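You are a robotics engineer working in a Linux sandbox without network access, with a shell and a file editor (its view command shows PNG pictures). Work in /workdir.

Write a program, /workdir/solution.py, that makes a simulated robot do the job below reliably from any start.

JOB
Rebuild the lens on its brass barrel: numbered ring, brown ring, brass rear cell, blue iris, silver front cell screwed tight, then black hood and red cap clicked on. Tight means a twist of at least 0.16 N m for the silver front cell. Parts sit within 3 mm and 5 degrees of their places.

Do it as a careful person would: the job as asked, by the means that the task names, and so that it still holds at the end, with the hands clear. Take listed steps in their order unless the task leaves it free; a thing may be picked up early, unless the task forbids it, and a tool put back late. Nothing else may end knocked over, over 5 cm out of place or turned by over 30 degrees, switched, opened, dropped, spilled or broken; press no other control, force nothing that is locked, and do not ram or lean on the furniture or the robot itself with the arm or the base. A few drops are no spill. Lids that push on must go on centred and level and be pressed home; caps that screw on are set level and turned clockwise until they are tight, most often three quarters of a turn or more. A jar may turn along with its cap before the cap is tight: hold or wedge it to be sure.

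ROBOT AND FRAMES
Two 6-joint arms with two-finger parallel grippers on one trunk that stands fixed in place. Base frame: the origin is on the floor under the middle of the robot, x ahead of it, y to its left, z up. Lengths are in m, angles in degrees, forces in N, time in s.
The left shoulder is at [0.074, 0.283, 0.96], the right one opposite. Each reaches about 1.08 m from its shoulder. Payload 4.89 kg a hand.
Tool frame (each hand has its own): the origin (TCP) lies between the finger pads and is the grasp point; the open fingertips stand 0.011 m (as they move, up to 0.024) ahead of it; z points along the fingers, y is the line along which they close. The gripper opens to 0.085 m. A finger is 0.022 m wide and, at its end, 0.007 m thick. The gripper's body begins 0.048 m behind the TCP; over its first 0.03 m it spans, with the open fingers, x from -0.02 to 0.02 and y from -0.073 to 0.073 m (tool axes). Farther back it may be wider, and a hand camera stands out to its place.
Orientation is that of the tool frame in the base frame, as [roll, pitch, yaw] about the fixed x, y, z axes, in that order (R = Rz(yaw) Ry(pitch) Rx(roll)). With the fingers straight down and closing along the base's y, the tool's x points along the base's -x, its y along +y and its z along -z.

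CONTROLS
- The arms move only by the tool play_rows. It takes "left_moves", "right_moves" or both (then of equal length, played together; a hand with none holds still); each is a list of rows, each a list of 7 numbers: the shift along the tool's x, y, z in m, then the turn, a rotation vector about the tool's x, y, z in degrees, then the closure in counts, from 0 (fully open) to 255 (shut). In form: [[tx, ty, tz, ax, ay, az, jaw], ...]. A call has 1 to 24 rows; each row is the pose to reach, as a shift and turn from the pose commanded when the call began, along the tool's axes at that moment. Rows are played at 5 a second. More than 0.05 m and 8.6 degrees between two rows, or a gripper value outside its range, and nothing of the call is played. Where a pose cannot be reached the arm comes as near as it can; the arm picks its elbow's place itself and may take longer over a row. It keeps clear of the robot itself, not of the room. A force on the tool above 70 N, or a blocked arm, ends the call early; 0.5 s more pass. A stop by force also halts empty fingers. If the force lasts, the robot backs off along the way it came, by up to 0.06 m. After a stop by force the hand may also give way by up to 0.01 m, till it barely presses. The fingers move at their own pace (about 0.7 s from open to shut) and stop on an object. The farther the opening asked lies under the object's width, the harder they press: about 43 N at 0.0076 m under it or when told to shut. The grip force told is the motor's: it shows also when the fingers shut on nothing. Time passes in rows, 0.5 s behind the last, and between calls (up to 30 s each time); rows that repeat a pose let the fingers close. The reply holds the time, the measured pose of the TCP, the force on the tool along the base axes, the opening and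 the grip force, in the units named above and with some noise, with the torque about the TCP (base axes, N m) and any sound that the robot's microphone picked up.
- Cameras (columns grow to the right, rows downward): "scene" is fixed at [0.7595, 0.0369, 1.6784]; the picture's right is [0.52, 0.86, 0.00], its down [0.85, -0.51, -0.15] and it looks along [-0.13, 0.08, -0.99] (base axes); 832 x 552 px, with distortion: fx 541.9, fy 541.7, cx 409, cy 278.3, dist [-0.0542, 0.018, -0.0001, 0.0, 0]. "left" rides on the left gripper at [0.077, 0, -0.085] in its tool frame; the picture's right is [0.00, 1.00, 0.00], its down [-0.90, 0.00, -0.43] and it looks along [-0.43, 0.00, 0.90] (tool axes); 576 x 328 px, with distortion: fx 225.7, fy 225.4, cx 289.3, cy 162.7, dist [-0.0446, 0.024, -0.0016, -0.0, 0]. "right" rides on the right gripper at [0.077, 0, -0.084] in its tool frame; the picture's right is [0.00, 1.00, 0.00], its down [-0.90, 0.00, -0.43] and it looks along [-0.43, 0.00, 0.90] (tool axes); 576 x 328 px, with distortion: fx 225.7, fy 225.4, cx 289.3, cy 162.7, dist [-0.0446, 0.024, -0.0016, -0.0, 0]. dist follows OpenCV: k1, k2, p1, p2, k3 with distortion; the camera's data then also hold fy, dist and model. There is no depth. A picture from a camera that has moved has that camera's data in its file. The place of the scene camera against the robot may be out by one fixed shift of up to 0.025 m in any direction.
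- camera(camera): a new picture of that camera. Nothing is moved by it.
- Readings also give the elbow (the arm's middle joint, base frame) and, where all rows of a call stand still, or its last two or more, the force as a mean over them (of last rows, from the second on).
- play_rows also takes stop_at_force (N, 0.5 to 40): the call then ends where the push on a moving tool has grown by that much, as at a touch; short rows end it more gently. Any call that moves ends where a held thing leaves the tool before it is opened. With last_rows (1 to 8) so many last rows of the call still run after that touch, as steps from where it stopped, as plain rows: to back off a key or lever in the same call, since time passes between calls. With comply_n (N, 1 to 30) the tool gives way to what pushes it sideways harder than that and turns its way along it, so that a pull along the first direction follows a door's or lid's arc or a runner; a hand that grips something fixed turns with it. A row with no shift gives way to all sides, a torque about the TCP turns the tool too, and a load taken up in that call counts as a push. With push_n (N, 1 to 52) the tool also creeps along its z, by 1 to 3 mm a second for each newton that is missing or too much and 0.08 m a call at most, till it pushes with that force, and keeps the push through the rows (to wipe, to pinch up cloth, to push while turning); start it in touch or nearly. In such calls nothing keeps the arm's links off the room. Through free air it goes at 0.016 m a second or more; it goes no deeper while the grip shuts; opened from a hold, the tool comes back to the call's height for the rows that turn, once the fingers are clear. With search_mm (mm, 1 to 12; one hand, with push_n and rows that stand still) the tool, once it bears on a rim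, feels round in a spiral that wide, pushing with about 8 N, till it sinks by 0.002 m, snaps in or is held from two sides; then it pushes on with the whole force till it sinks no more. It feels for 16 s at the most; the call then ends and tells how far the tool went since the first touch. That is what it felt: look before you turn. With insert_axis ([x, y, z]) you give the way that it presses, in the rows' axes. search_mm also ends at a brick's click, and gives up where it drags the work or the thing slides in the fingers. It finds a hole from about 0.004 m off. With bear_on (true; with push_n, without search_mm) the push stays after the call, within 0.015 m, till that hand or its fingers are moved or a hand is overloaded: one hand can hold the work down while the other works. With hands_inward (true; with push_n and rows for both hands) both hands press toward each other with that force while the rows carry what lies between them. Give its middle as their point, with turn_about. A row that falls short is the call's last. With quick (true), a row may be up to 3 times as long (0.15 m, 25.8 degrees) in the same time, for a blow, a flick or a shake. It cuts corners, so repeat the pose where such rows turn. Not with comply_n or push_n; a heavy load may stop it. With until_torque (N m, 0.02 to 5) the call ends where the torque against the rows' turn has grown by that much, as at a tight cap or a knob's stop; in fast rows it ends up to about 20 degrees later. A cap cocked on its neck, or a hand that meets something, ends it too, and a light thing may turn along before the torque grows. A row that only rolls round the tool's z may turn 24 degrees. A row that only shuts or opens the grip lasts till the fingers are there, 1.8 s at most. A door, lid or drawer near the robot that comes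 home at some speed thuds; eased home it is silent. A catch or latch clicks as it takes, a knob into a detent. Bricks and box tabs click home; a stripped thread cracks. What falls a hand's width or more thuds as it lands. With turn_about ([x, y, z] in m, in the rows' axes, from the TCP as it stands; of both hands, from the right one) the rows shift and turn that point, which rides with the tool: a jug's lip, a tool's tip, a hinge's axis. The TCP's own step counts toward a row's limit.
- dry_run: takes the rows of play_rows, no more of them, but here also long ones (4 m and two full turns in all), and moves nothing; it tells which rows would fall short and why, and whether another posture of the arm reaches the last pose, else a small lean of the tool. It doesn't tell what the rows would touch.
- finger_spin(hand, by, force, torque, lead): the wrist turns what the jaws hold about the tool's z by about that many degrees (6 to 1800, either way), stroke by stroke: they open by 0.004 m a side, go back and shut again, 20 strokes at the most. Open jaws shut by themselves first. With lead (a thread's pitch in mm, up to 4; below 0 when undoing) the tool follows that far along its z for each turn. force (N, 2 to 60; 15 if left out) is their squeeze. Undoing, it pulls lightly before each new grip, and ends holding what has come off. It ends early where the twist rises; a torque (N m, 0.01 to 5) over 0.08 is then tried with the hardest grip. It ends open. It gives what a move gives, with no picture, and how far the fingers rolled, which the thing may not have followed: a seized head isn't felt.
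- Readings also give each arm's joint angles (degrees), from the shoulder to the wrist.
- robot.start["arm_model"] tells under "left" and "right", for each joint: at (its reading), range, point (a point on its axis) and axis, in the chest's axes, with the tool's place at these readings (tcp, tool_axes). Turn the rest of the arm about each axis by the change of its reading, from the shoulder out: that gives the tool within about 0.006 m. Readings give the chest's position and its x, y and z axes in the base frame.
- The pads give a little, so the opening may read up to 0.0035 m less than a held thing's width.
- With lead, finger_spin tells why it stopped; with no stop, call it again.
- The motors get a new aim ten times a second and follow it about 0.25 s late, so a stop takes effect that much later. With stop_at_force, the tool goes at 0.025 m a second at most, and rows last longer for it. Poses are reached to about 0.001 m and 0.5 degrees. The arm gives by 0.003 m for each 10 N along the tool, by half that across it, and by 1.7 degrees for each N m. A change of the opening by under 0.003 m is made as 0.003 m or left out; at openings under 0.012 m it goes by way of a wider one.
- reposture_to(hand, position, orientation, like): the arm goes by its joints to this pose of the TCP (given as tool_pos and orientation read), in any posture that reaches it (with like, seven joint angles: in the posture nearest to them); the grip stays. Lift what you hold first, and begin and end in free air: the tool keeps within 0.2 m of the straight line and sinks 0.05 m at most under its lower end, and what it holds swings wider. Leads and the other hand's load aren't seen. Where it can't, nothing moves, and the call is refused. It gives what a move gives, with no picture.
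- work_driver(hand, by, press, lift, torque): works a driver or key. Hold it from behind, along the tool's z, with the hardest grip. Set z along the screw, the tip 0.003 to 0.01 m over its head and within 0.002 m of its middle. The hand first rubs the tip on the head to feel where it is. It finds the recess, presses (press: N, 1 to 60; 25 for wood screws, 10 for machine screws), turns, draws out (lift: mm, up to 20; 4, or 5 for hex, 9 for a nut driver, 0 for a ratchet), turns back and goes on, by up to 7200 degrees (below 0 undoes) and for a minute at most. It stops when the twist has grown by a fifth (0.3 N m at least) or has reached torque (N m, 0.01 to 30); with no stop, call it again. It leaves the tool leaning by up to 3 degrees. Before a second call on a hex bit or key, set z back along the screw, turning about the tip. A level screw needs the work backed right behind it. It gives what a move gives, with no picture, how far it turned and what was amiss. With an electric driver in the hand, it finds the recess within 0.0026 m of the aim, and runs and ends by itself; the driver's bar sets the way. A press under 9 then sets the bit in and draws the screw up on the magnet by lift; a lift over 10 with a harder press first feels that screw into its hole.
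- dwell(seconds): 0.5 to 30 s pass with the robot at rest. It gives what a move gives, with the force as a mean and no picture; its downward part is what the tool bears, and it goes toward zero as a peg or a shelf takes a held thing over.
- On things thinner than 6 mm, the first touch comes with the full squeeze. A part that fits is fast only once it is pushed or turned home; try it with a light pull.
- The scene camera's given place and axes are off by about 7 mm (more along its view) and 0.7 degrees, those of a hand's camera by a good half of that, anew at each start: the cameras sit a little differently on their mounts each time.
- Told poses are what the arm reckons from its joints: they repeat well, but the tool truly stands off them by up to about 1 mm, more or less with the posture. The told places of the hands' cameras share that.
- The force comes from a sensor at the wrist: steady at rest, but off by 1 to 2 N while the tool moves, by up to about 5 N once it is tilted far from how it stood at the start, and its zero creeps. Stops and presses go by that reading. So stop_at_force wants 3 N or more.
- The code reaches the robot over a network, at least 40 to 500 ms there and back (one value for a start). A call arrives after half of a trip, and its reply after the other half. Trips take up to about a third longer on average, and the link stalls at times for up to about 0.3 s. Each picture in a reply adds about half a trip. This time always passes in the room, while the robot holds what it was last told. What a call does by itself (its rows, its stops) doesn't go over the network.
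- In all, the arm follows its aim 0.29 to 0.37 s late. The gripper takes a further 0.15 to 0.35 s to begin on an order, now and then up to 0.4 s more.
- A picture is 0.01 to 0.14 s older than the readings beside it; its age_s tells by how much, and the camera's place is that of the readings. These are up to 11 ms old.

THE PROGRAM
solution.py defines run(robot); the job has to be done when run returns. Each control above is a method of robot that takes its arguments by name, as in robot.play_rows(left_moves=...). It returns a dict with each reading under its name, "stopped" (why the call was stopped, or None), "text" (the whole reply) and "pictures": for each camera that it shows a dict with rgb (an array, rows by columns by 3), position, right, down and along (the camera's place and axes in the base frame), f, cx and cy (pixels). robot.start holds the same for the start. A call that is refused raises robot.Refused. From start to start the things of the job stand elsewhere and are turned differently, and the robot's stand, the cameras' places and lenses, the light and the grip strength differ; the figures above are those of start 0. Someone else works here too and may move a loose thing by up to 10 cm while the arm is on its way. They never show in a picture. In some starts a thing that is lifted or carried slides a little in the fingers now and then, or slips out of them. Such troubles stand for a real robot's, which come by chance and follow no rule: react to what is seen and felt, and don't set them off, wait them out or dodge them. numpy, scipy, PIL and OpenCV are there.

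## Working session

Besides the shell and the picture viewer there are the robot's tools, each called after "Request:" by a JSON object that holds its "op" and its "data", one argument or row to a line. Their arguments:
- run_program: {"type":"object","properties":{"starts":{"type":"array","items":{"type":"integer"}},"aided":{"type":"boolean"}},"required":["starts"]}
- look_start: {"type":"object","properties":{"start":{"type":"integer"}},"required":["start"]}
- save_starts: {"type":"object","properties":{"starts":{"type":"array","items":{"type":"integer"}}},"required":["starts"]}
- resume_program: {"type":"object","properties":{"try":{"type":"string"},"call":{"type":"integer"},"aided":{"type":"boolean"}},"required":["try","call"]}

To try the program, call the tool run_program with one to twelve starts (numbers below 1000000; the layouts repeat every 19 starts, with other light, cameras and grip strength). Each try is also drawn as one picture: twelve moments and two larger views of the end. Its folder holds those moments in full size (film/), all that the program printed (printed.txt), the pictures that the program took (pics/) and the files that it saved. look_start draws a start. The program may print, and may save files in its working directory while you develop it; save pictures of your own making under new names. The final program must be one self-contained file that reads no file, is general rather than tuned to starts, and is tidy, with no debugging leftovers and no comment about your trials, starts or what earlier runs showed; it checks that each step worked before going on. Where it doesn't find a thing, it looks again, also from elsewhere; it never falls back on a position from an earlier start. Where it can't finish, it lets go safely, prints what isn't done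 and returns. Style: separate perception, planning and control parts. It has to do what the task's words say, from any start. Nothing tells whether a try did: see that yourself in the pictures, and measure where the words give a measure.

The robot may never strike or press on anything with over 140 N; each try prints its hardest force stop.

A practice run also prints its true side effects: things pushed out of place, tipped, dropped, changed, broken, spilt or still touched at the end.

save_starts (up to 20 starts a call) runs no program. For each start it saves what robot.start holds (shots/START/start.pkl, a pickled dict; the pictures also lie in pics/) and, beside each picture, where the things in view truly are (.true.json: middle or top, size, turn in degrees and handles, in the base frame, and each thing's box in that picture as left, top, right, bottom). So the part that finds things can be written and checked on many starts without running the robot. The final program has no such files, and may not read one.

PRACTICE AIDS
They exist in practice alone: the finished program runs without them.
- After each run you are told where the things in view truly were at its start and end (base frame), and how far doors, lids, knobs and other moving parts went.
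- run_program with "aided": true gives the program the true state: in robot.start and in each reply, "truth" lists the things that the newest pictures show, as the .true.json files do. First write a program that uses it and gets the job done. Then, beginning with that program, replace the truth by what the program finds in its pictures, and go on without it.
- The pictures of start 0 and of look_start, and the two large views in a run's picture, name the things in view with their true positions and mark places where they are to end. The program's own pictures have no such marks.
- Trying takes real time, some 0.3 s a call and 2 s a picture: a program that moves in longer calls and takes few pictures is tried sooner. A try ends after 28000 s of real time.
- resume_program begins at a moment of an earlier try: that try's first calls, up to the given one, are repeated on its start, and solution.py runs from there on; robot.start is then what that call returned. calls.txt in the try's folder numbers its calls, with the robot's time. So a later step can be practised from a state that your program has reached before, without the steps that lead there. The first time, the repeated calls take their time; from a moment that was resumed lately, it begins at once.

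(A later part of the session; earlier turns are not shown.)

View /workdir/runs/010_start0/film.png

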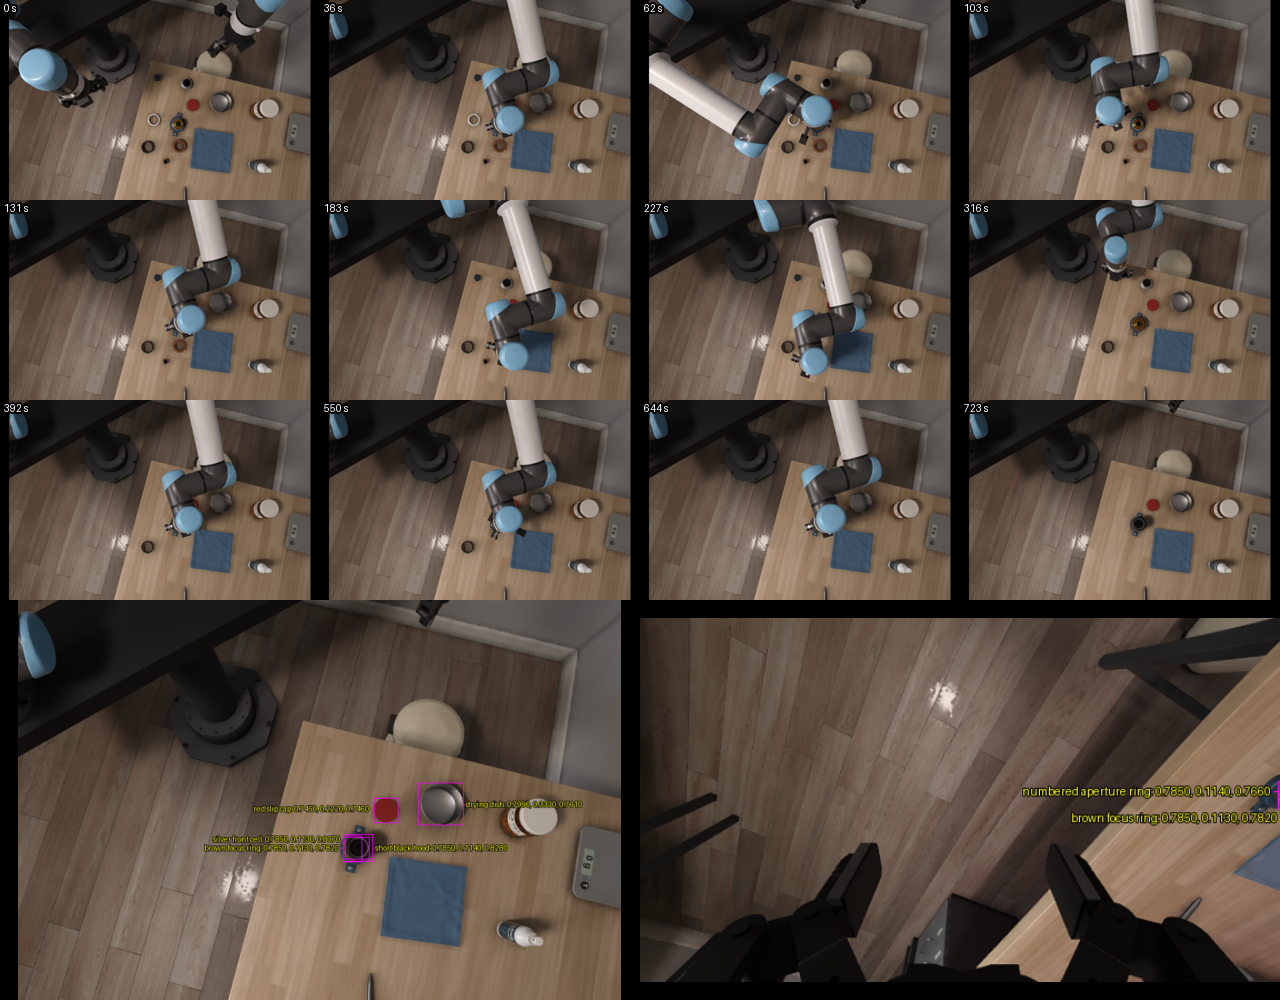

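```bash
cd /workdir && sed -n '151,330p' runs/010_start0/printed.txt | grep -v -e plan_grasp -e look_at -e locate | cut -c1-215 | sed -e "s/{'stop_at_force': \([0-9]*\)}/sf\1/" -e 's/: the force on the tool.*//' 
```

```text
   #73 t136 l 8x[-0.3, -0.0, 27.7][0, 0, 0, 255] sf6 -> [787.5, 113.6, 797.5] [179.8, 0.4, 167.2] F [0.7, 0.1, -0.2] M [-0.04, 0.08, 0.01] w 54.9 42.2  
   #74 t137 l 2x[0.1, 0.2, 1.2][0, 0, 0, 255] sf6 -> [787.8, 113.9, 796.5] [-179.9, -0.2, 166.6] F [0.9, 0.1, -0.3] M [-0.02, 0.12, 0.02] w 54.9 42.3  
   #75 t139 l 2x[0.3, -0.1, 1.7][0, 0, 0, 255] sf6 -> [787.4, 114.1, 794.7] [-179.9, -0.2, 167.2] F [0.4, 0.3, -0.1] M [-0.04, 0.06, 0.02] w 54.9 41.9  
   #76 t140 l 2x[-0.1, -0.2, 1.4][0, 0, 0, 255] sf6 -> [787.0, 114.0, 793.9] [179.8, 0.5, 167.2] F [1.0, -0.4, -0.2] M [0.06, 0.16, 0.02] w 54.9 42.3  
   #77 t142 l 20x[-0.3, -0.1, 18.6][0, 0, 0, 255] sf4 -> [786.3, 113.5, 790.1] [-179.7, 0.2, 166.7] F [-0.6, -0.6, -1.0] M [0.03, 0.07, 0.01] w 54.9 42.3 stopped in row 7 (left hand): the force on t
   #78 t145 l 4x[0.0, 0.0, 0.0][0, 0, 0, 255] {'push_n': 8, 'search_mm': 3} -> [786.1, 113.8, 779.7] [180.0, 0.5, 166.8] F [0.2, 0.1, 1.2] M [-0.08, 0.0, 0.0] w 54.9 42.3 stopped in row 4 (left hand): it sank and be
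   #79 t146 l 2x[-0.0, 0.0, -2.0][0, 0, 0, 255]  -> [785.9, 114.0, 781.7] [-179.9, 0.4, 166.8] F [0.9, 0.3, -0.6] M [-0.06, 0.13, -0.01] w 54.9 42.4  
   #80 t148 l 2x[0.0, 0.0, 0.0][0, 0, 0, 49]  -> [785.8, 114.0, 781.7] [-179.9, 0.4, 166.8] F [0.7, 0.3, -0.3] M [-0.07, 0.1, -0.01] w 68.8 0.0  
 > gap_to_seat (left,numbered ring)
 > feel_top (left,0.046,0.032)
   #81 t149 l 3x[-0.3, -0.1, -42.9][0, 0, 0, 49]  -> [786.2, 113.7, 824.8] [-179.9, 0.4, 166.8] F [0.7, 0.3, -0.7] M [-0.03, 0.11, -0.02] w 68.8 0.0  
   #82 t151 l 2x[0.0, 0.0, 0.0][0, 0, 0, 118]  -> [786.2, 113.7, 824.9] [-179.9, 0.4, 166.8] F [0.7, 0.4, -0.7] M [-0.05, 0.1, -0.01] w 46.0 0.0  
   #83 t152 l 2x[0.8, 0.4, -4.7][0, 0, 0, 118]  -> [785.2, 114.1, 828.9] [179.9, 0.0, 167.3] F [0.8, -0.3, -0.9] M [0.03, 0.11, -0.01] w 46.0 0.1  
   #84 t154 l 8x[-0.3, 0.2, 27.3][0, 0, 0, 118] sf6 -> [786.0, 114.7, 802.4] [179.9, 0.0, 166.8] F [1.3, -0.3, -0.1] M [0.04, 0.18, 0.02] w 46.0 0.1  
   #85 t158 l 18x[0.4, -0.5, 16.8][0, 0, 0, 118] sf4 -> [786.1, 114.7, 793.3] [-180.0, 0.0, 166.8] F [0.7, -0.4, 0.9] M [0.02, 0.09, 0.02] w 46.0 0.2 stopped in row 13 (left hand): the force on the 
 < feel_top  = 0.03167 (0.0s) 
 < gap_to_seat  = -0.00033 (0.0s) 
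 < fit  = True (1.1s) 
 > fit (brown ring)
   #86 t159 l 2x[0.0, 0.0, 0.0][0, 0, 0, 2]  -> [786.1, 114.7, 793.4] [-180.0, 0.0, 166.8] F [0.8, -0.4, -0.1] M [0.06, 0.11, 0.02] w 85.2 0.0  
   #87 t161 l 4x[0.0, -0.0, -67.7][0, 0, 0, 2]  -> [785.5, 114.4, 860.9] [-180.0, 0.0, 166.8] F [0.7, -0.3, -0.9] M [0.02, 0.1, -0.01] w 85.2 0.0  
   #88 t163 l 6x[-97.7, -24.4, -0.2][0, 0, 1, 2]  -> [875.2, 68.9, 861.4] [180.0, 0.2, 165.6] F [0.5, 0.2, -0.5] M [-0.05, 0.08, 0.0] w 85.2 0.1  
   #89 camera left pic 21
 < find_shape (brown ring,[875.06, 68.34, 740.14]) = S([872.23, 69.54, 740.14] lean 0.0 m 0.97) (0.1s)   TRUTH [0.872, 0.069, 0.75] z [0.74, 0.76] tilt 0
 > pick (brown ring,left,P([872.23, 69.54, 761.8] y-45 t0))
   #90 t165 l 2x[0.0, 0.0, 0.0][0, 0, 0, 49]  -> [875.2, 68.8, 861.3] [180.0, 0.3, 165.6] F [0.5, 0.1, -0.6] M [-0.02, 0.06, -0.01] w 69.2 0.0  
   #91 t167 l 6x[3.1, -0.0, 14.9][0, 0, 30, 49]  -> [872.2, 69.4, 846.6] [180.0, -0.1, 135.3] F [0.8, 0.1, 0.1] M [-0.03, 0.11, 0.01] w 69.2 0.1  
   #92 t171 l 14x[-0.0, 0.1, 49.8][0, 0, 0, 49] sf6 -> [872.3, 69.1, 796.3] [180.0, -0.1, 135.3] F [0.2, -0.1, 0.3] M [0.0, 0.03, 0.03] w 69.2 0.1  
   #93 camera left pic 22
 < find_shape (brown ring,[872.23, 69.54, 740.14]) = S([872.08, 69.63, 740.14] lean 0.0 m 0.95) (0.1s)   TRUTH [0.872, 0.069, 0.75] z [0.74, 0.76] tilt 0
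   #94 t172 l 2x[0.5, 0.2, 1.5][0, 0, 0, 49] sf6 -> [871.4, 69.7, 795.0] [180.0, 0.0, 135.3] F [0.3, 0.0, 0.4] M [0.0, 0.04, 0.04] w 69.2 0.0  
   #95 t175 l 9x[-0.5, 0.4, 28.7][0, 0, 0, 49] sf6 -> [872.3, 69.2, 766.1] [180.0, 0.0, 135.3] F [0.3, 0.2, 0.2] M [-0.03, 0.05, 0.02] w 69.2 0.0  
   #96 t176 l 2x[0.5, 0.2, 1.3][0, 0, 0, 49] sf6 -> [872.9, 70.2, 765.1] [180.0, 0.0, 135.3] F [0.3, -0.1, 0.0] M [0.02, 0.04, 0.02] w 69.2 0.0  
   #97 t177 l 2x[0.2, -1.0, 1.8][0, 0, 0, 49] sf6 -> [871.1, 69.8, 763.1] [-180.0, 0.0, 135.8] F [0.4, 0.1, -0.5] M [-0.01, 0.05, 0.03] w 69.2 0.1  
   #98 t179 l 2x[-0.8, 0.6, 1.3][0, 0, 0, 49] sf6 -> [872.0, 69.1, 762.0] [-180.0, 0.0, 135.3] F [0.6, 0.0, -0.2] M [0.0, 0.09, 0.01] w 69.2 0.1  
   #99 t181 l 2x[0.0, 0.0, 0.0][0, 0, 0, 255]  -> [872.3, 69.5, 762.1] [-180.0, 0.0, 135.3] F [0.9, -0.1, -0.2] M [0.02, 0.12, 0.01] w 56.0 42.4  
 < pick  = [0.32, 0.0, 21.86] (0.1s) 
 > set_on (brown ring,left,[0.32, 0.0, 21.86])
   #100 t183 l 5x[0.0, -0.0, -87.7][0, 0, 0, 255]  -> [872.7, 69.3, 849.3] [-180.0, 0.0, 135.3] F [0.8, 0.3, -1.2] M [-0.03, 0.1, -0.01] w 56.0 42.2  
   #101 t185 l 6x[93.6, -29.3, -0.5][0, 0, -32, 255]  -> [784.7, 115.2, 850.2] [180.0, 0.1, 166.7] F [1.0, 0.0, -1.0] M [0.0, 0.13, 0.01] w 56.0 42.8  
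 > check_hold (left,brown ring,[0.32, 0.0, 21.86])
   #102 camera left pic 23
 < find_shape (brown ring,[784.43, 115.26, 828.34]) = S([785.03, 115.79, 828.11] lean 0.0 m 0.84) (0.1s)   TRUTH [0.785, 0.115, 0.838] z [0.828, 0.848] tilt 0
 < find_held (brown ring,[784.43, 115.26, 828.34]) = S([785.36, 115.74, 827.7] lean 0.8 m 0.84) (0.1s)   TRUTH [0.785, 0.115, 0.838] z [0.828, 0.848] tilt 0
 < check_hold  = [0.32, 0.0, 21.86] (0.2s) 
   #103 t187 l 7x[-1.3, -0.7, 22.2][0, 0, 0, 255] sf6 -> [786.4, 114.3, 827.9] [-180.0, 0.1, 167.2] F [0.7, -0.5, -0.6] M [0.06, 0.11, 0.01] w 56.0 42.9  
   #104 t189 l 3x[0.6, -0.2, 7.4][0, 0, 0, 255] sf6 -> [785.6, 113.9, 820.3] [179.9, -0.3, 166.8] F [1.2, -0.3, -0.6] M [0.03, 0.18, 0.02] w 55.6 42.0  
   #105 t190 l 2x[-0.1, 0.4, 1.3][0, 0, 0, 255] sf6 -> [785.7, 113.8, 819.0] [179.9, -0.2, 166.9] F [0.5, -0.2, -0.3] M [0.0, 0.08, 0.01] w 55.6 41.8  
   #106 t191 l 2x[-0.0, 0.5, 1.5][0, 0, 0, 255] sf6 -> [786.0, 114.5, 817.8] [-179.9, 0.3, 166.9] F [0.5, 0.5, -0.8] M [-0.08, 0.07, 0.02] w 55.6 41.6  
   #107 t192 l 2x[0.1, -0.3, 1.8][0, 0, 0, 255] sf6 -> [786.2, 114.6, 815.9] [-179.7, -0.1, 167.2] F [0.5, -0.1, -0.7] M [-0.01, 0.06, 0.01] w 55.6 41.6  
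   #108 t194 l 24x[0.2, -0.3, 23.9][0, 0, 0, 255] sf4 -> [785.8, 114.2, 812.7] [-179.9, -0.1, 167.2] F [0.4, -0.4, 0.8] M [-0.01, 0.12, 0.01] w 55.6 41.1 stopped in row 7 (left hand): the force on t
   #109 t198 l 4x[0.0, 0.0, 0.0][0, 0, 0, 255] {'push_n': 8, 'search_mm': 3} -> [785.3, 114.0, 794.0] [-179.9, 0.2, 167.2] F [1.2, -0.4, 0.6] M [0.01, 0.08, 0.03] w 55.6 41.6 stopped in row 4 (left hand): it sank an
   #110 t199 l 2x[-0.0, -0.0, -2.0][0, 0, 0, 255]  -> [785.4, 113.9, 796.0] [-179.9, 0.2, 167.2] F [0.4, 0.3, -0.1] M [-0.04, 0.05, 0.02] w 55.6 41.1  
   #111 t200 l 2x[0.0, 0.0, 0.0][0, 0, 0, 49]  -> [785.4, 113.9, 796.0] [-179.9, 0.2, 167.2] F [0.4, -0.1, -0.1] M [0.01, 0.06, 0.02] w 68.4 0.0  
 > gap_to_seat (left,brown ring)
 > feel_top (left,0.042,0.052)
   #112 t202 l 3x[-0.1, -0.1, -28.7][0, 0, 0, 49]  -> [785.7, 113.9, 824.6] [-179.9, 0.2, 167.2] F [0.6, 0.7, -1.0] M [-0.12, 0.1, -0.01] w 68.8 0.0  
   #113 t204 l 2x[0.0, 0.0, 0.0][0, 0, 0, 130]  -> [785.7, 113.9, 824.7] [-179.9, 0.2, 167.2] F [0.8, 0.2, -0.9] M [-0.05, 0.11, 0.0] w 41.6 0.0  
   #114 t205 l 2x[0.3, 0.4, -5.7][0, 0, 0, 130]  -> [785.4, 114.2, 830.1] [-179.9, 0.2, 167.2] F [1.1, -0.5, -0.7] M [0.06, 0.16, -0.01] w 41.6 0.0  
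   #115 t206 l 3x[-0.1, 0.1, 7.7][0, 0, 0, 130] sf6 -> [785.6, 113.9, 823.1] [179.5, -0.1, 166.7] F [1.1, 0.0, -0.2] M [-0.01, 0.15, 0.02] w 41.6 0.1  
   #116 t209 l 18x[0.2, 0.2, 16.8][1, 0, 0, 130] sf4 -> [785.7, 114.5, 813.8] [180.0, -0.3, 166.7] F [1.2, 0.0, 0.2] M [-0.03, 0.15, 0.01] w 41.6 0.5 stopped in row 12 (left hand): the force on the 
 < feel_top  = 0.05145 (0.0s) 
 < gap_to_seat  = -0.0005529 (0.0s) 
 < fit  = True (0.9s) 
 > fit (brass rear cell)
   #117 t211 l 2x[0.0, 0.0, 0.0][0, 0, 0, 2]  -> [785.7, 114.5, 813.8] [180.0, -0.3, 166.7] F [1.0, 0.4, -0.6] M [-0.07, 0.14, 0.01] w 85.2 0.0  
   #118 t212 l 3x[0.2, 0.0, -47.4][0, 0, 0, 2]  -> [785.4, 114.8, 860.7] [180.0, -0.3, 166.7] F [0.5, 0.0, -0.4] M [0.01, 0.07, 0.0] w 85.2 0.0  
   #119 t215 l 9x[-141.8, -106.2, -2.9][1, -10, 6, 2]  -> [899.5, -20.7, 863.4] [-179.9, 10.1, 160.5] F [0.3, 0.0, -0.2] M [-0.02, 0.07, 0.0] w 85.2 0.0  
   #120 camera left pic 24
 < find_shape (brass rear cell,[901.11, -21.96, 740.14]) = S([898.99, -19.1, 740.14] lean 0.0 m 0.99) (0.1s)   TRUTH [0.898, -0.02, 0.749] z [0.74, 0.759] tilt 0
 > plan_spot (brass rear cell,View)
 < plan_spot  = [866.5, 21.39, 740.14] (2.9s) 
 > pick (brass rear cell,left,P([897.51, -17.36, 775.15] y-49 t10))
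   #121 t221 l 2x[0.0, 0.0, 0.0][0, 0, 0, 151]  -> [899.6, -20.6, 863.6] [-179.9, 10.2, 160.5] F [0.2, -0.1, -0.1] M [0.01, 0.05, 0.01] w 34.8 0.1  
   #122 t223 l 6x[4.6, 2.4, 8.1][5, 0, 30, 151]  -> [897.4, -17.4, 855.4] [179.9, 10.1, 130.5] F [0.1, -0.2, 1.0] M [0.05, 0.05, 0.0] w 34.8 0.1  
   #123 t227 l 13x[7.9, 0.0, 44.6][0, 0, 0, 151] sf6 -> [897.3, -17.5, 810.2] [179.9, 10.1, 130.6] F [0.1, -0.4, 0.9] M [0.06, 0.05, 0.01] w 34.8 0.1  
   #124 camera left pic 25
 < find_shape (brass rear cell,[898.99, -19.1, 740.14]) = S([898.55, -18.95, 740.14] lean 0.0 m 0.97) (0.0s)   TRUTH [0.898, -0.02, 0.749] z [0.74, 0.759] tilt 0
   #125 t228 l 2x[0.7, 0.0, 1.9][0, 0, 0, 151] sf6 -> [897.0, -17.6, 808.2] [-179.7, 9.9, 130.7] F [-0.2, -0.4, 0.8] M [0.05, 0.0, 0.01] w 34.8 0.1  
   #126 t231 l 9x[5.2, 0.5, 28.1][0, 0, 0, 151] sf6 -> [896.6, -16.4, 779.7] [-179.7, 9.9, 130.7] F [0.4, -0.6, 1.1] M [0.1, 0.11, 0.0] w 34.8 0.1  
   #127 t232 l 2x[-0.6, -0.2, 1.7][0, 0, 0, 151] sf6 -> [897.3, -17.6, 778.1] [179.7, 10.2, 130.1] F [0.0, -0.6, 0.4] M [0.08, 0.04, 0.01] w 34.8 0.0  
   #128 t233 l 2x[0.7, 0.1, 1.3][0, 0, 0, 151] sf6 -> [897.2, -17.5, 776.2] [179.9, 9.7, 130.6] F [-0.2, -0.5, 0.3] M [0.07, 0.01, 0.02] w 34.8 0.0  
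   #129 t234 l 2x[0.5, 0.1, 1.0][0, 0, 0, 151] sf6 -> [896.8, -16.7, 775.7] [-179.9, 10.2, 130.7] F [0.0, -1.0, 0.3] M [0.14, 0.02, 0.01] w 34.8 0.1  
   #130 t236 l 2x[0.0, 0.0, 0.0][0, 0, 0, 255]  -> [896.8, -16.9, 775.5] [-179.9, 10.1, 130.7] F [-0.1, -0.5, 0.6] M [0.07, 0.04, 0.02] w 22.0 43.1  
 < pick  = [3.5, -0.0, 35.5] (0.1s) 
 > fetch (brass rear cell,left,[3.5, -0.0, 35.5],[866.5, 21.39, 740.14])
   #131 t238 l 5x[-14.1, -0.1, -78.9][0, 0, 0, 255]  -> [897.1, -16.9, 855.3] [-179.9, 10.1, 130.7] F [0.0, -0.4, -0.6] M [0.04, 0.02, -0.01] w 22.0 42.9  
   #132 t239 l 4x[50.9, 1.8, -9.4][0, 0, 0, 255]  -> [864.6, 23.6, 855.8] [-179.9, 10.2, 130.7] F [-0.3, -0.7, -0.6] M [0.09, -0.03, 0.02] w 22.0 42.8  
   #133 t244 l 19x[11.9, 0.1, 67.0][0, 0, 0, 255] sf6 -> [864.6, 23.4, 787.7] [179.6, 10.0, 130.6] F [-0.1, -0.5, 0.6] M [0.07, 0.04, 0.03] w 22.0 43.1  
   #134 t248 l 16x[2.6, 0.0, 14.8][0, 0, 0, 255] sf4 -> [865.0, 23.4, 775.6] [-179.9, 10.1, 130.7] F [-0.3, -0.5, 1.8] M [0.06, 0.0, 0.02] w 22.0 42.5 stopped in row 16 (left hand): the force on the
   #135 t249 l 2x[0.0, 0.0, 0.0][0, 0, 0, 151]  -> [865.1, 23.4, 775.6] [-179.9, 10.1, 130.7] F [-0.2, -0.3, 1.0] M [0.05, 0.0, 0.02] w 34.5 0.0  
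   #136 t251 l 5x[-13.9, -0.1, -78.0][0, 0, 0, 151]  -> [864.9, 23.4, 854.2] [-179.9, 10.1, 130.7] F [-0.1, -0.2, 0.2] M [0.03, 0.0, -0.01] w 34.5 0.1  
 < fit  = False (3.8s) 
 > fit (brass rear cell)
   #137 t253 l 2x[0.0, 0.0, 0.0][0, 0, 0, 2]  -> [864.9, 23.4, 854.2] [-179.9, 10.1, 130.7] F [-0.1, -0.4, 0.5] M [0.07, 0.01, 0.0] w 84.8 0.0  
   #138 t254 l 2x[-1.5, -0.0, -8.6][0, 0, 0, 2]  -> [865.2, 23.4, 863.3] [-179.9, 10.1, 130.7] F [0.3, -0.6, -0.3] M [0.07, 0.07, 0.0] w 84.8 0.0  
   #139 t256 l 7x[-2.0, -0.3, 2.5][-3, 10, -31, 2]  -> [866.4, 21.9, 861.1] [180.0, 0.2, 162.3] F [0.7, -0.1, -0.4] M [0.01, 0.1, 0.02] w 84.8 0.1  
   #140 camera left pic 26
 < find_shape (brass rear cell,[866.5, 21.39, 740.14]) = S([867.88, 21.53, 740.14] lean 0.0 m 0.98) (0.1s)   TRUTH [0.867, 0.021, 0.749] z [0.74, 0.759] tilt 0
 > pick (brass rear cell,left,P([867.88, 21.53, 773.61] y-48 t0))
   #141 t259 l 2x[0.0, 0.0, 0.0][0, 0, 0, 151]  -> [866.3, 22.0, 861.0] [-180.0, 0.2, 162.2] F [0.8, -0.1, -0.4] M [0.0, 0.12, 0.03] w 34.8 0.0  
   #142 t261 l 6x[-1.6, 0.0, 7.8][0, 0, 30, 151]  -> [868.1, 21.2, 853.3] [-180.0, 0.0, 132.3] F [1.3, -0.7, 0.0] M [0.09, 0.19, 0.03] w 34.8 0.1  
   #143 t264 l 13x[0.4, 0.1, 44.7][0, 0, 0, 151] sf6 -> [867.3, 21.5, 808.8] [-180.0, 0.0, 132.3] F [0.7, -0.2, 0.3] M [0.02, 0.1, 0.01] w 34.8 0.1  
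   #144 camera left pic 27
 < find_shape (brass rear cell,[867.88, 21.53, 740.14]) = S([867.22, 21.61, 740.14] lean 0.0 m 0.98) (0.0s)   TRUTH [0.867, 0.021, 0.749] z [0.74, 0.759] tilt 0
   #145 t266 l 2x[0.1, 0.0, 2.2][0, 0, 0, 151] sf6 -> [867.4, 21.7, 806.5] [-180.0, 0.0, 132.3] F [1.0, -0.3, 0.8] M [0.04, 0.15, 0.02] w 34.8 0.1  
   #146 t268 l 9x[0.1, -0.2, 28.4][0, 0, 0, 151] sf6 -> [867.4, 21.8, 777.5] [-180.0, 0.0, 132.3] F [0.3, -0.3, 0.5] M [0.02, 0.05, 0.04] w 34.8 0.1  
   #147 t269 l 2x[-0.0, -0.3, 0.9][0, 0, 0, 151] sf6 -> [867.5, 21.6, 776.6] [-180.0, 0.0, 132.3] F [0.5, -0.6, 0.6] M [0.08, 0.09, 0.04] w 34.8 0.2  
   #148 t271 l 2x[0.2, -0.2, 1.5][0, 0, 0, 151] sf6 -> [867.4, 21.7, 775.6] [-180.0, 0.0, 132.3] F [0.6, -0.2, 0.5] M [0.03, 0.08, 0.04] w 34.8 0.0  
   #149 t272 l 2x[0.1, -0.2, 2.0][0, 0, 0, 151] sf6 -> [867.0, 20.7, 773.5] [-180.0, 0.0, 132.3] F [0.8, 0.2, 0.2] M [-0.03, 0.11, 0.03] w 34.8 0.0  
   #150 t274 l 2x[0.0, 0.0, 0.0][0, 0, 0, 255]  -> [867.0, 20.7, 773.5] [-180.0, 0.0, 132.3] F [0.6, 0.2, 0.5] M [-0.05, 0.1, 0.03] w 22.0 42.8  
 < pick  = [0.53, 0.0, 33.36] (0.1s) 
 > set_on (brass rear cell,left,[0.53, 0.0, 33.36])
   #151 t275 l 5x[0.0, -0.0, -80.6][0, 0, 0, 255]  -> [866.5, 20.8, 854.1] [-180.0, 0.0, 132.3] F [0.6, -0.4, -1.0] M [0.06, 0.08, 0.0] w 22.0 42.4  
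   #152 t277 l 6x[123.7, 3.0, -0.0][0, 0, -35, 255]  -> [785.2, 114.9, 854.7] [-179.9, 0.1, 167.2] F [1.1, -0.5, -0.5] M [0.07, 0.15, 0.02] w 22.0 43.3  
 > check_hold (left,brass rear cell,[0.53, 0.0, 33.36])
   #153 camera left pic 28
 < find_shape (brass rear cell,[784.73, 114.95, 821.34]) = S([784.4, 115.64, 823.02] lean 0.0 m 0.99) (0.1s)   TRUTH [0.785, 0.115, 0.831] z [0.821, 0.84] tilt 0
 < find_held (brass rear cell,[784.73, 114.95, 821.34]) = S([784.35, 115.61, 823.11] lean 0.7 m 0.99) (0.1s)   TRUTH [0.785, 0.115, 0.831] z [0.821, 0.84] tilt 0
 < check_hold  = [1.04, 0.0, 31.59] (0.1s) 
   #154 t280 l 6x[-1.4, -0.5, 17.0][0, 0, 0, 255] sf6 -> [786.9, 113.6, 837.3] [179.5, -0.2, 166.8] F [1.1, 0.1, -0.9] M [-0.02, 0.16, 0.03] w 22.0 42.2  
   #155 t281 l 2x[0.5, 0.4, -0.9][1, 0, 0, 255] sf6 -> [786.5, 114.6, 838.1] [-179.8, 0.2, 166.8] F [0.6, -0.7, -0.5] M [0.1, 0.06, 0.0] w 22.0 42.1  
   #156 t282 l 2x[-0.1, -0.5, 1.4][0, 0, 0, 255] sf6 -> [786.7, 114.1, 837.1] [-179.9, -0.2, 167.2] F [0.5, -0.8, -0.3] M [0.11, 0.06, 0.02] w 22.0 43.1  
   #157 t283 l 2x[0.2, -0.1, 1.9][0, 0, 0, 255] sf6 -> [786.3, 113.7, 835.2] [-179.9, -0.2, 167.2] F [1.0, -0.2, -0.3] M [0.03, 0.16, 0.01] w 22.0 42.6  
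   #158 t284 l 2x[-0.1, 0.4, 1.5][0, 0, 0, 255] sf6 -> [786.2, 113.8, 833.8] [179.6, 0.0, 166.6] F [0.7, 0.0, -0.3] M [-0.01, 0.11, 0.02] w 22.0 42.9  
   #159 t286 l 16x[-0.2, 0.2, 14.1][0, 0, 0, 255] sf4 -> [785.7, 113.9, 832.1] [-179.7, 0.3, 166.7] F [0.8, -0.1, 0.1] M [0.0, 0.18, 0.01] w 22.0 43.0 stopped in row 5 (left hand): the force on the 
   #160 t289 l 4x[0.0, 0.0, 0.0][0, 0, 0, 255] {'push_n': 8, 'search_mm': 3} -> [785.1, 114.0, 825.7] [-180.0, 0.3, 166.7] F [1.3, -0.5, 1.1] M [0.03, 0.18, 0.02] w 22.0 42.7 stopped in row 4 (left hand): it sank an
   #161 t290 l 2x[-0.0, -0.0, -2.0][0, 0, 0, 255]  -> [785.2, 114.1, 827.5] [-180.0, 0.4, 166.7] F [0.6, -0.3, -0.3] M [0.02, 0.07, 0.01] w 22.0 42.7  
   #162 t292 l 2x[0.0, 0.0, 0.0][0, 0, 0, 151]  -> [785.2, 114.1, 827.5] [-180.0, 0.4, 166.7] F [0.7, -0.2, 0.0] M [0.01, 0.09, 0.02] w 35.2 0.1  
 > gap_to_seat (left,brass rear cell)
 > feel_top (left,0.017,0.071)
   #163 t293 l 2x[-0.1, -0.0, -14.8][0, 0, 0, 151]  -> [785.3, 114.2, 842.3] [-180.0, 0.4, 166.7] F [0.3, -0.4, -0.5] M [0.05, 0.05, -0.01] w 35.2 0.0  
   #164 t295 l 2x[0.0, 0.0, 0.0][0, 0, 0, 204]  -> [785.2, 114.2, 842.4] [-180.0, 0.4, 166.7] F [0.2, -0.3, -0.6] M [0.04, 0.02, -0.01] w 17.2 0.0  
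   #165 t296 l 2x[-0.3, 0.2, -0.8][0, 0, 0, 204]  -> [785.6, 114.6, 842.5] [179.9, -0.1, 166.7] F [0.5, -0.3, -0.4] M [0.04, 0.08, 0.0] w 17.2 0.1  
   #166 t297 l 2x[0.0, -0.3, -0.7][0, 0, 0, 204] sf6 -> [785.6, 114.4, 843.6] [179.9, -0.1, 167.2] F [0.7, -0.1, -0.9] M [0.0, 0.11, 0.0] w 17.2 0.1  
   #167 t300 l 18x[0.0, -0.1, 16.4][0, 0, 0, 204] sf4 -> [785.9, 113.7, 835.0] [179.9, -0.1, 167.2] F [0.9, -0.3, 1.1] M [0.04, 0.14, 0.03] w 17.2 0.1 stopped in row 12 (left hand): the force on the
 < feel_top  = 0.07079 (0.0s) 
 < gap_to_seat  = -0.0002114 (0.0s) 
 < fit  = True (0.7s) 
 > fit (blue iris)
   #168 t302 l 2x[0.0, 0.0, 0.0][0, 0, 0, 2]  -> [785.5, 113.6, 834.9] [-179.7, 0.2, 167.1] F [0.9, -0.3, 0.0] M [0.03, 0.13, 0.03] w 84.4 0.1  
   #169 t303 l 3x[-0.1, -0.2, -37.5][0, 0, 0, 2]  -> [785.8, 113.7, 872.6] [-179.7, 0.2, 167.2] F [0.6, -0.5, -0.6] M [0.07, 0.09, 0.01] w 84.4 0.2  
   #170 t306 l 11x[245.2, -18.7, -0.5][0, 0, 2, 2]  -> [542.5, 150.8, 872.2] [179.5, 0.1, 164.5] F [1.0, 0.0, 0.0] M [0.01, 0.13, 0.03] w 84.4 0.1  
   #171 camera left pic 29
 < find_shape (blue iris,[542.5, 149.78, 740.14]) = S([546.66, 147.75, 740.14] lean 0.0 m 0.98) (0.0s)   TRUTH [0.546, 0.147, 0.747] z [0.74, 0.754] tilt 0
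 > pick (blue iris,left,P([546.66, 147.75, 765.04] y-45 t0))
   #172 t309 l 2x[0.0, 0.0, 0.0][0, 0, 0, 124]  -> [542.7, 150.7, 872.2] [179.5, 0.1, 164.5] F [1.1, 0.0, 0.0] M [-0.01, 0.14, 0.03] w 44.5 0.0  
   #173 t311 l 6x[-4.6, -1.9, 9.3][1, 0, 30, 124]  -> [546.3, 147.8, 863.4] [-179.8, -0.1, 135.0] F [0.6, -0.7, 0.3] M [0.08, 0.09, 0.03] w 44.5 0.1  
```

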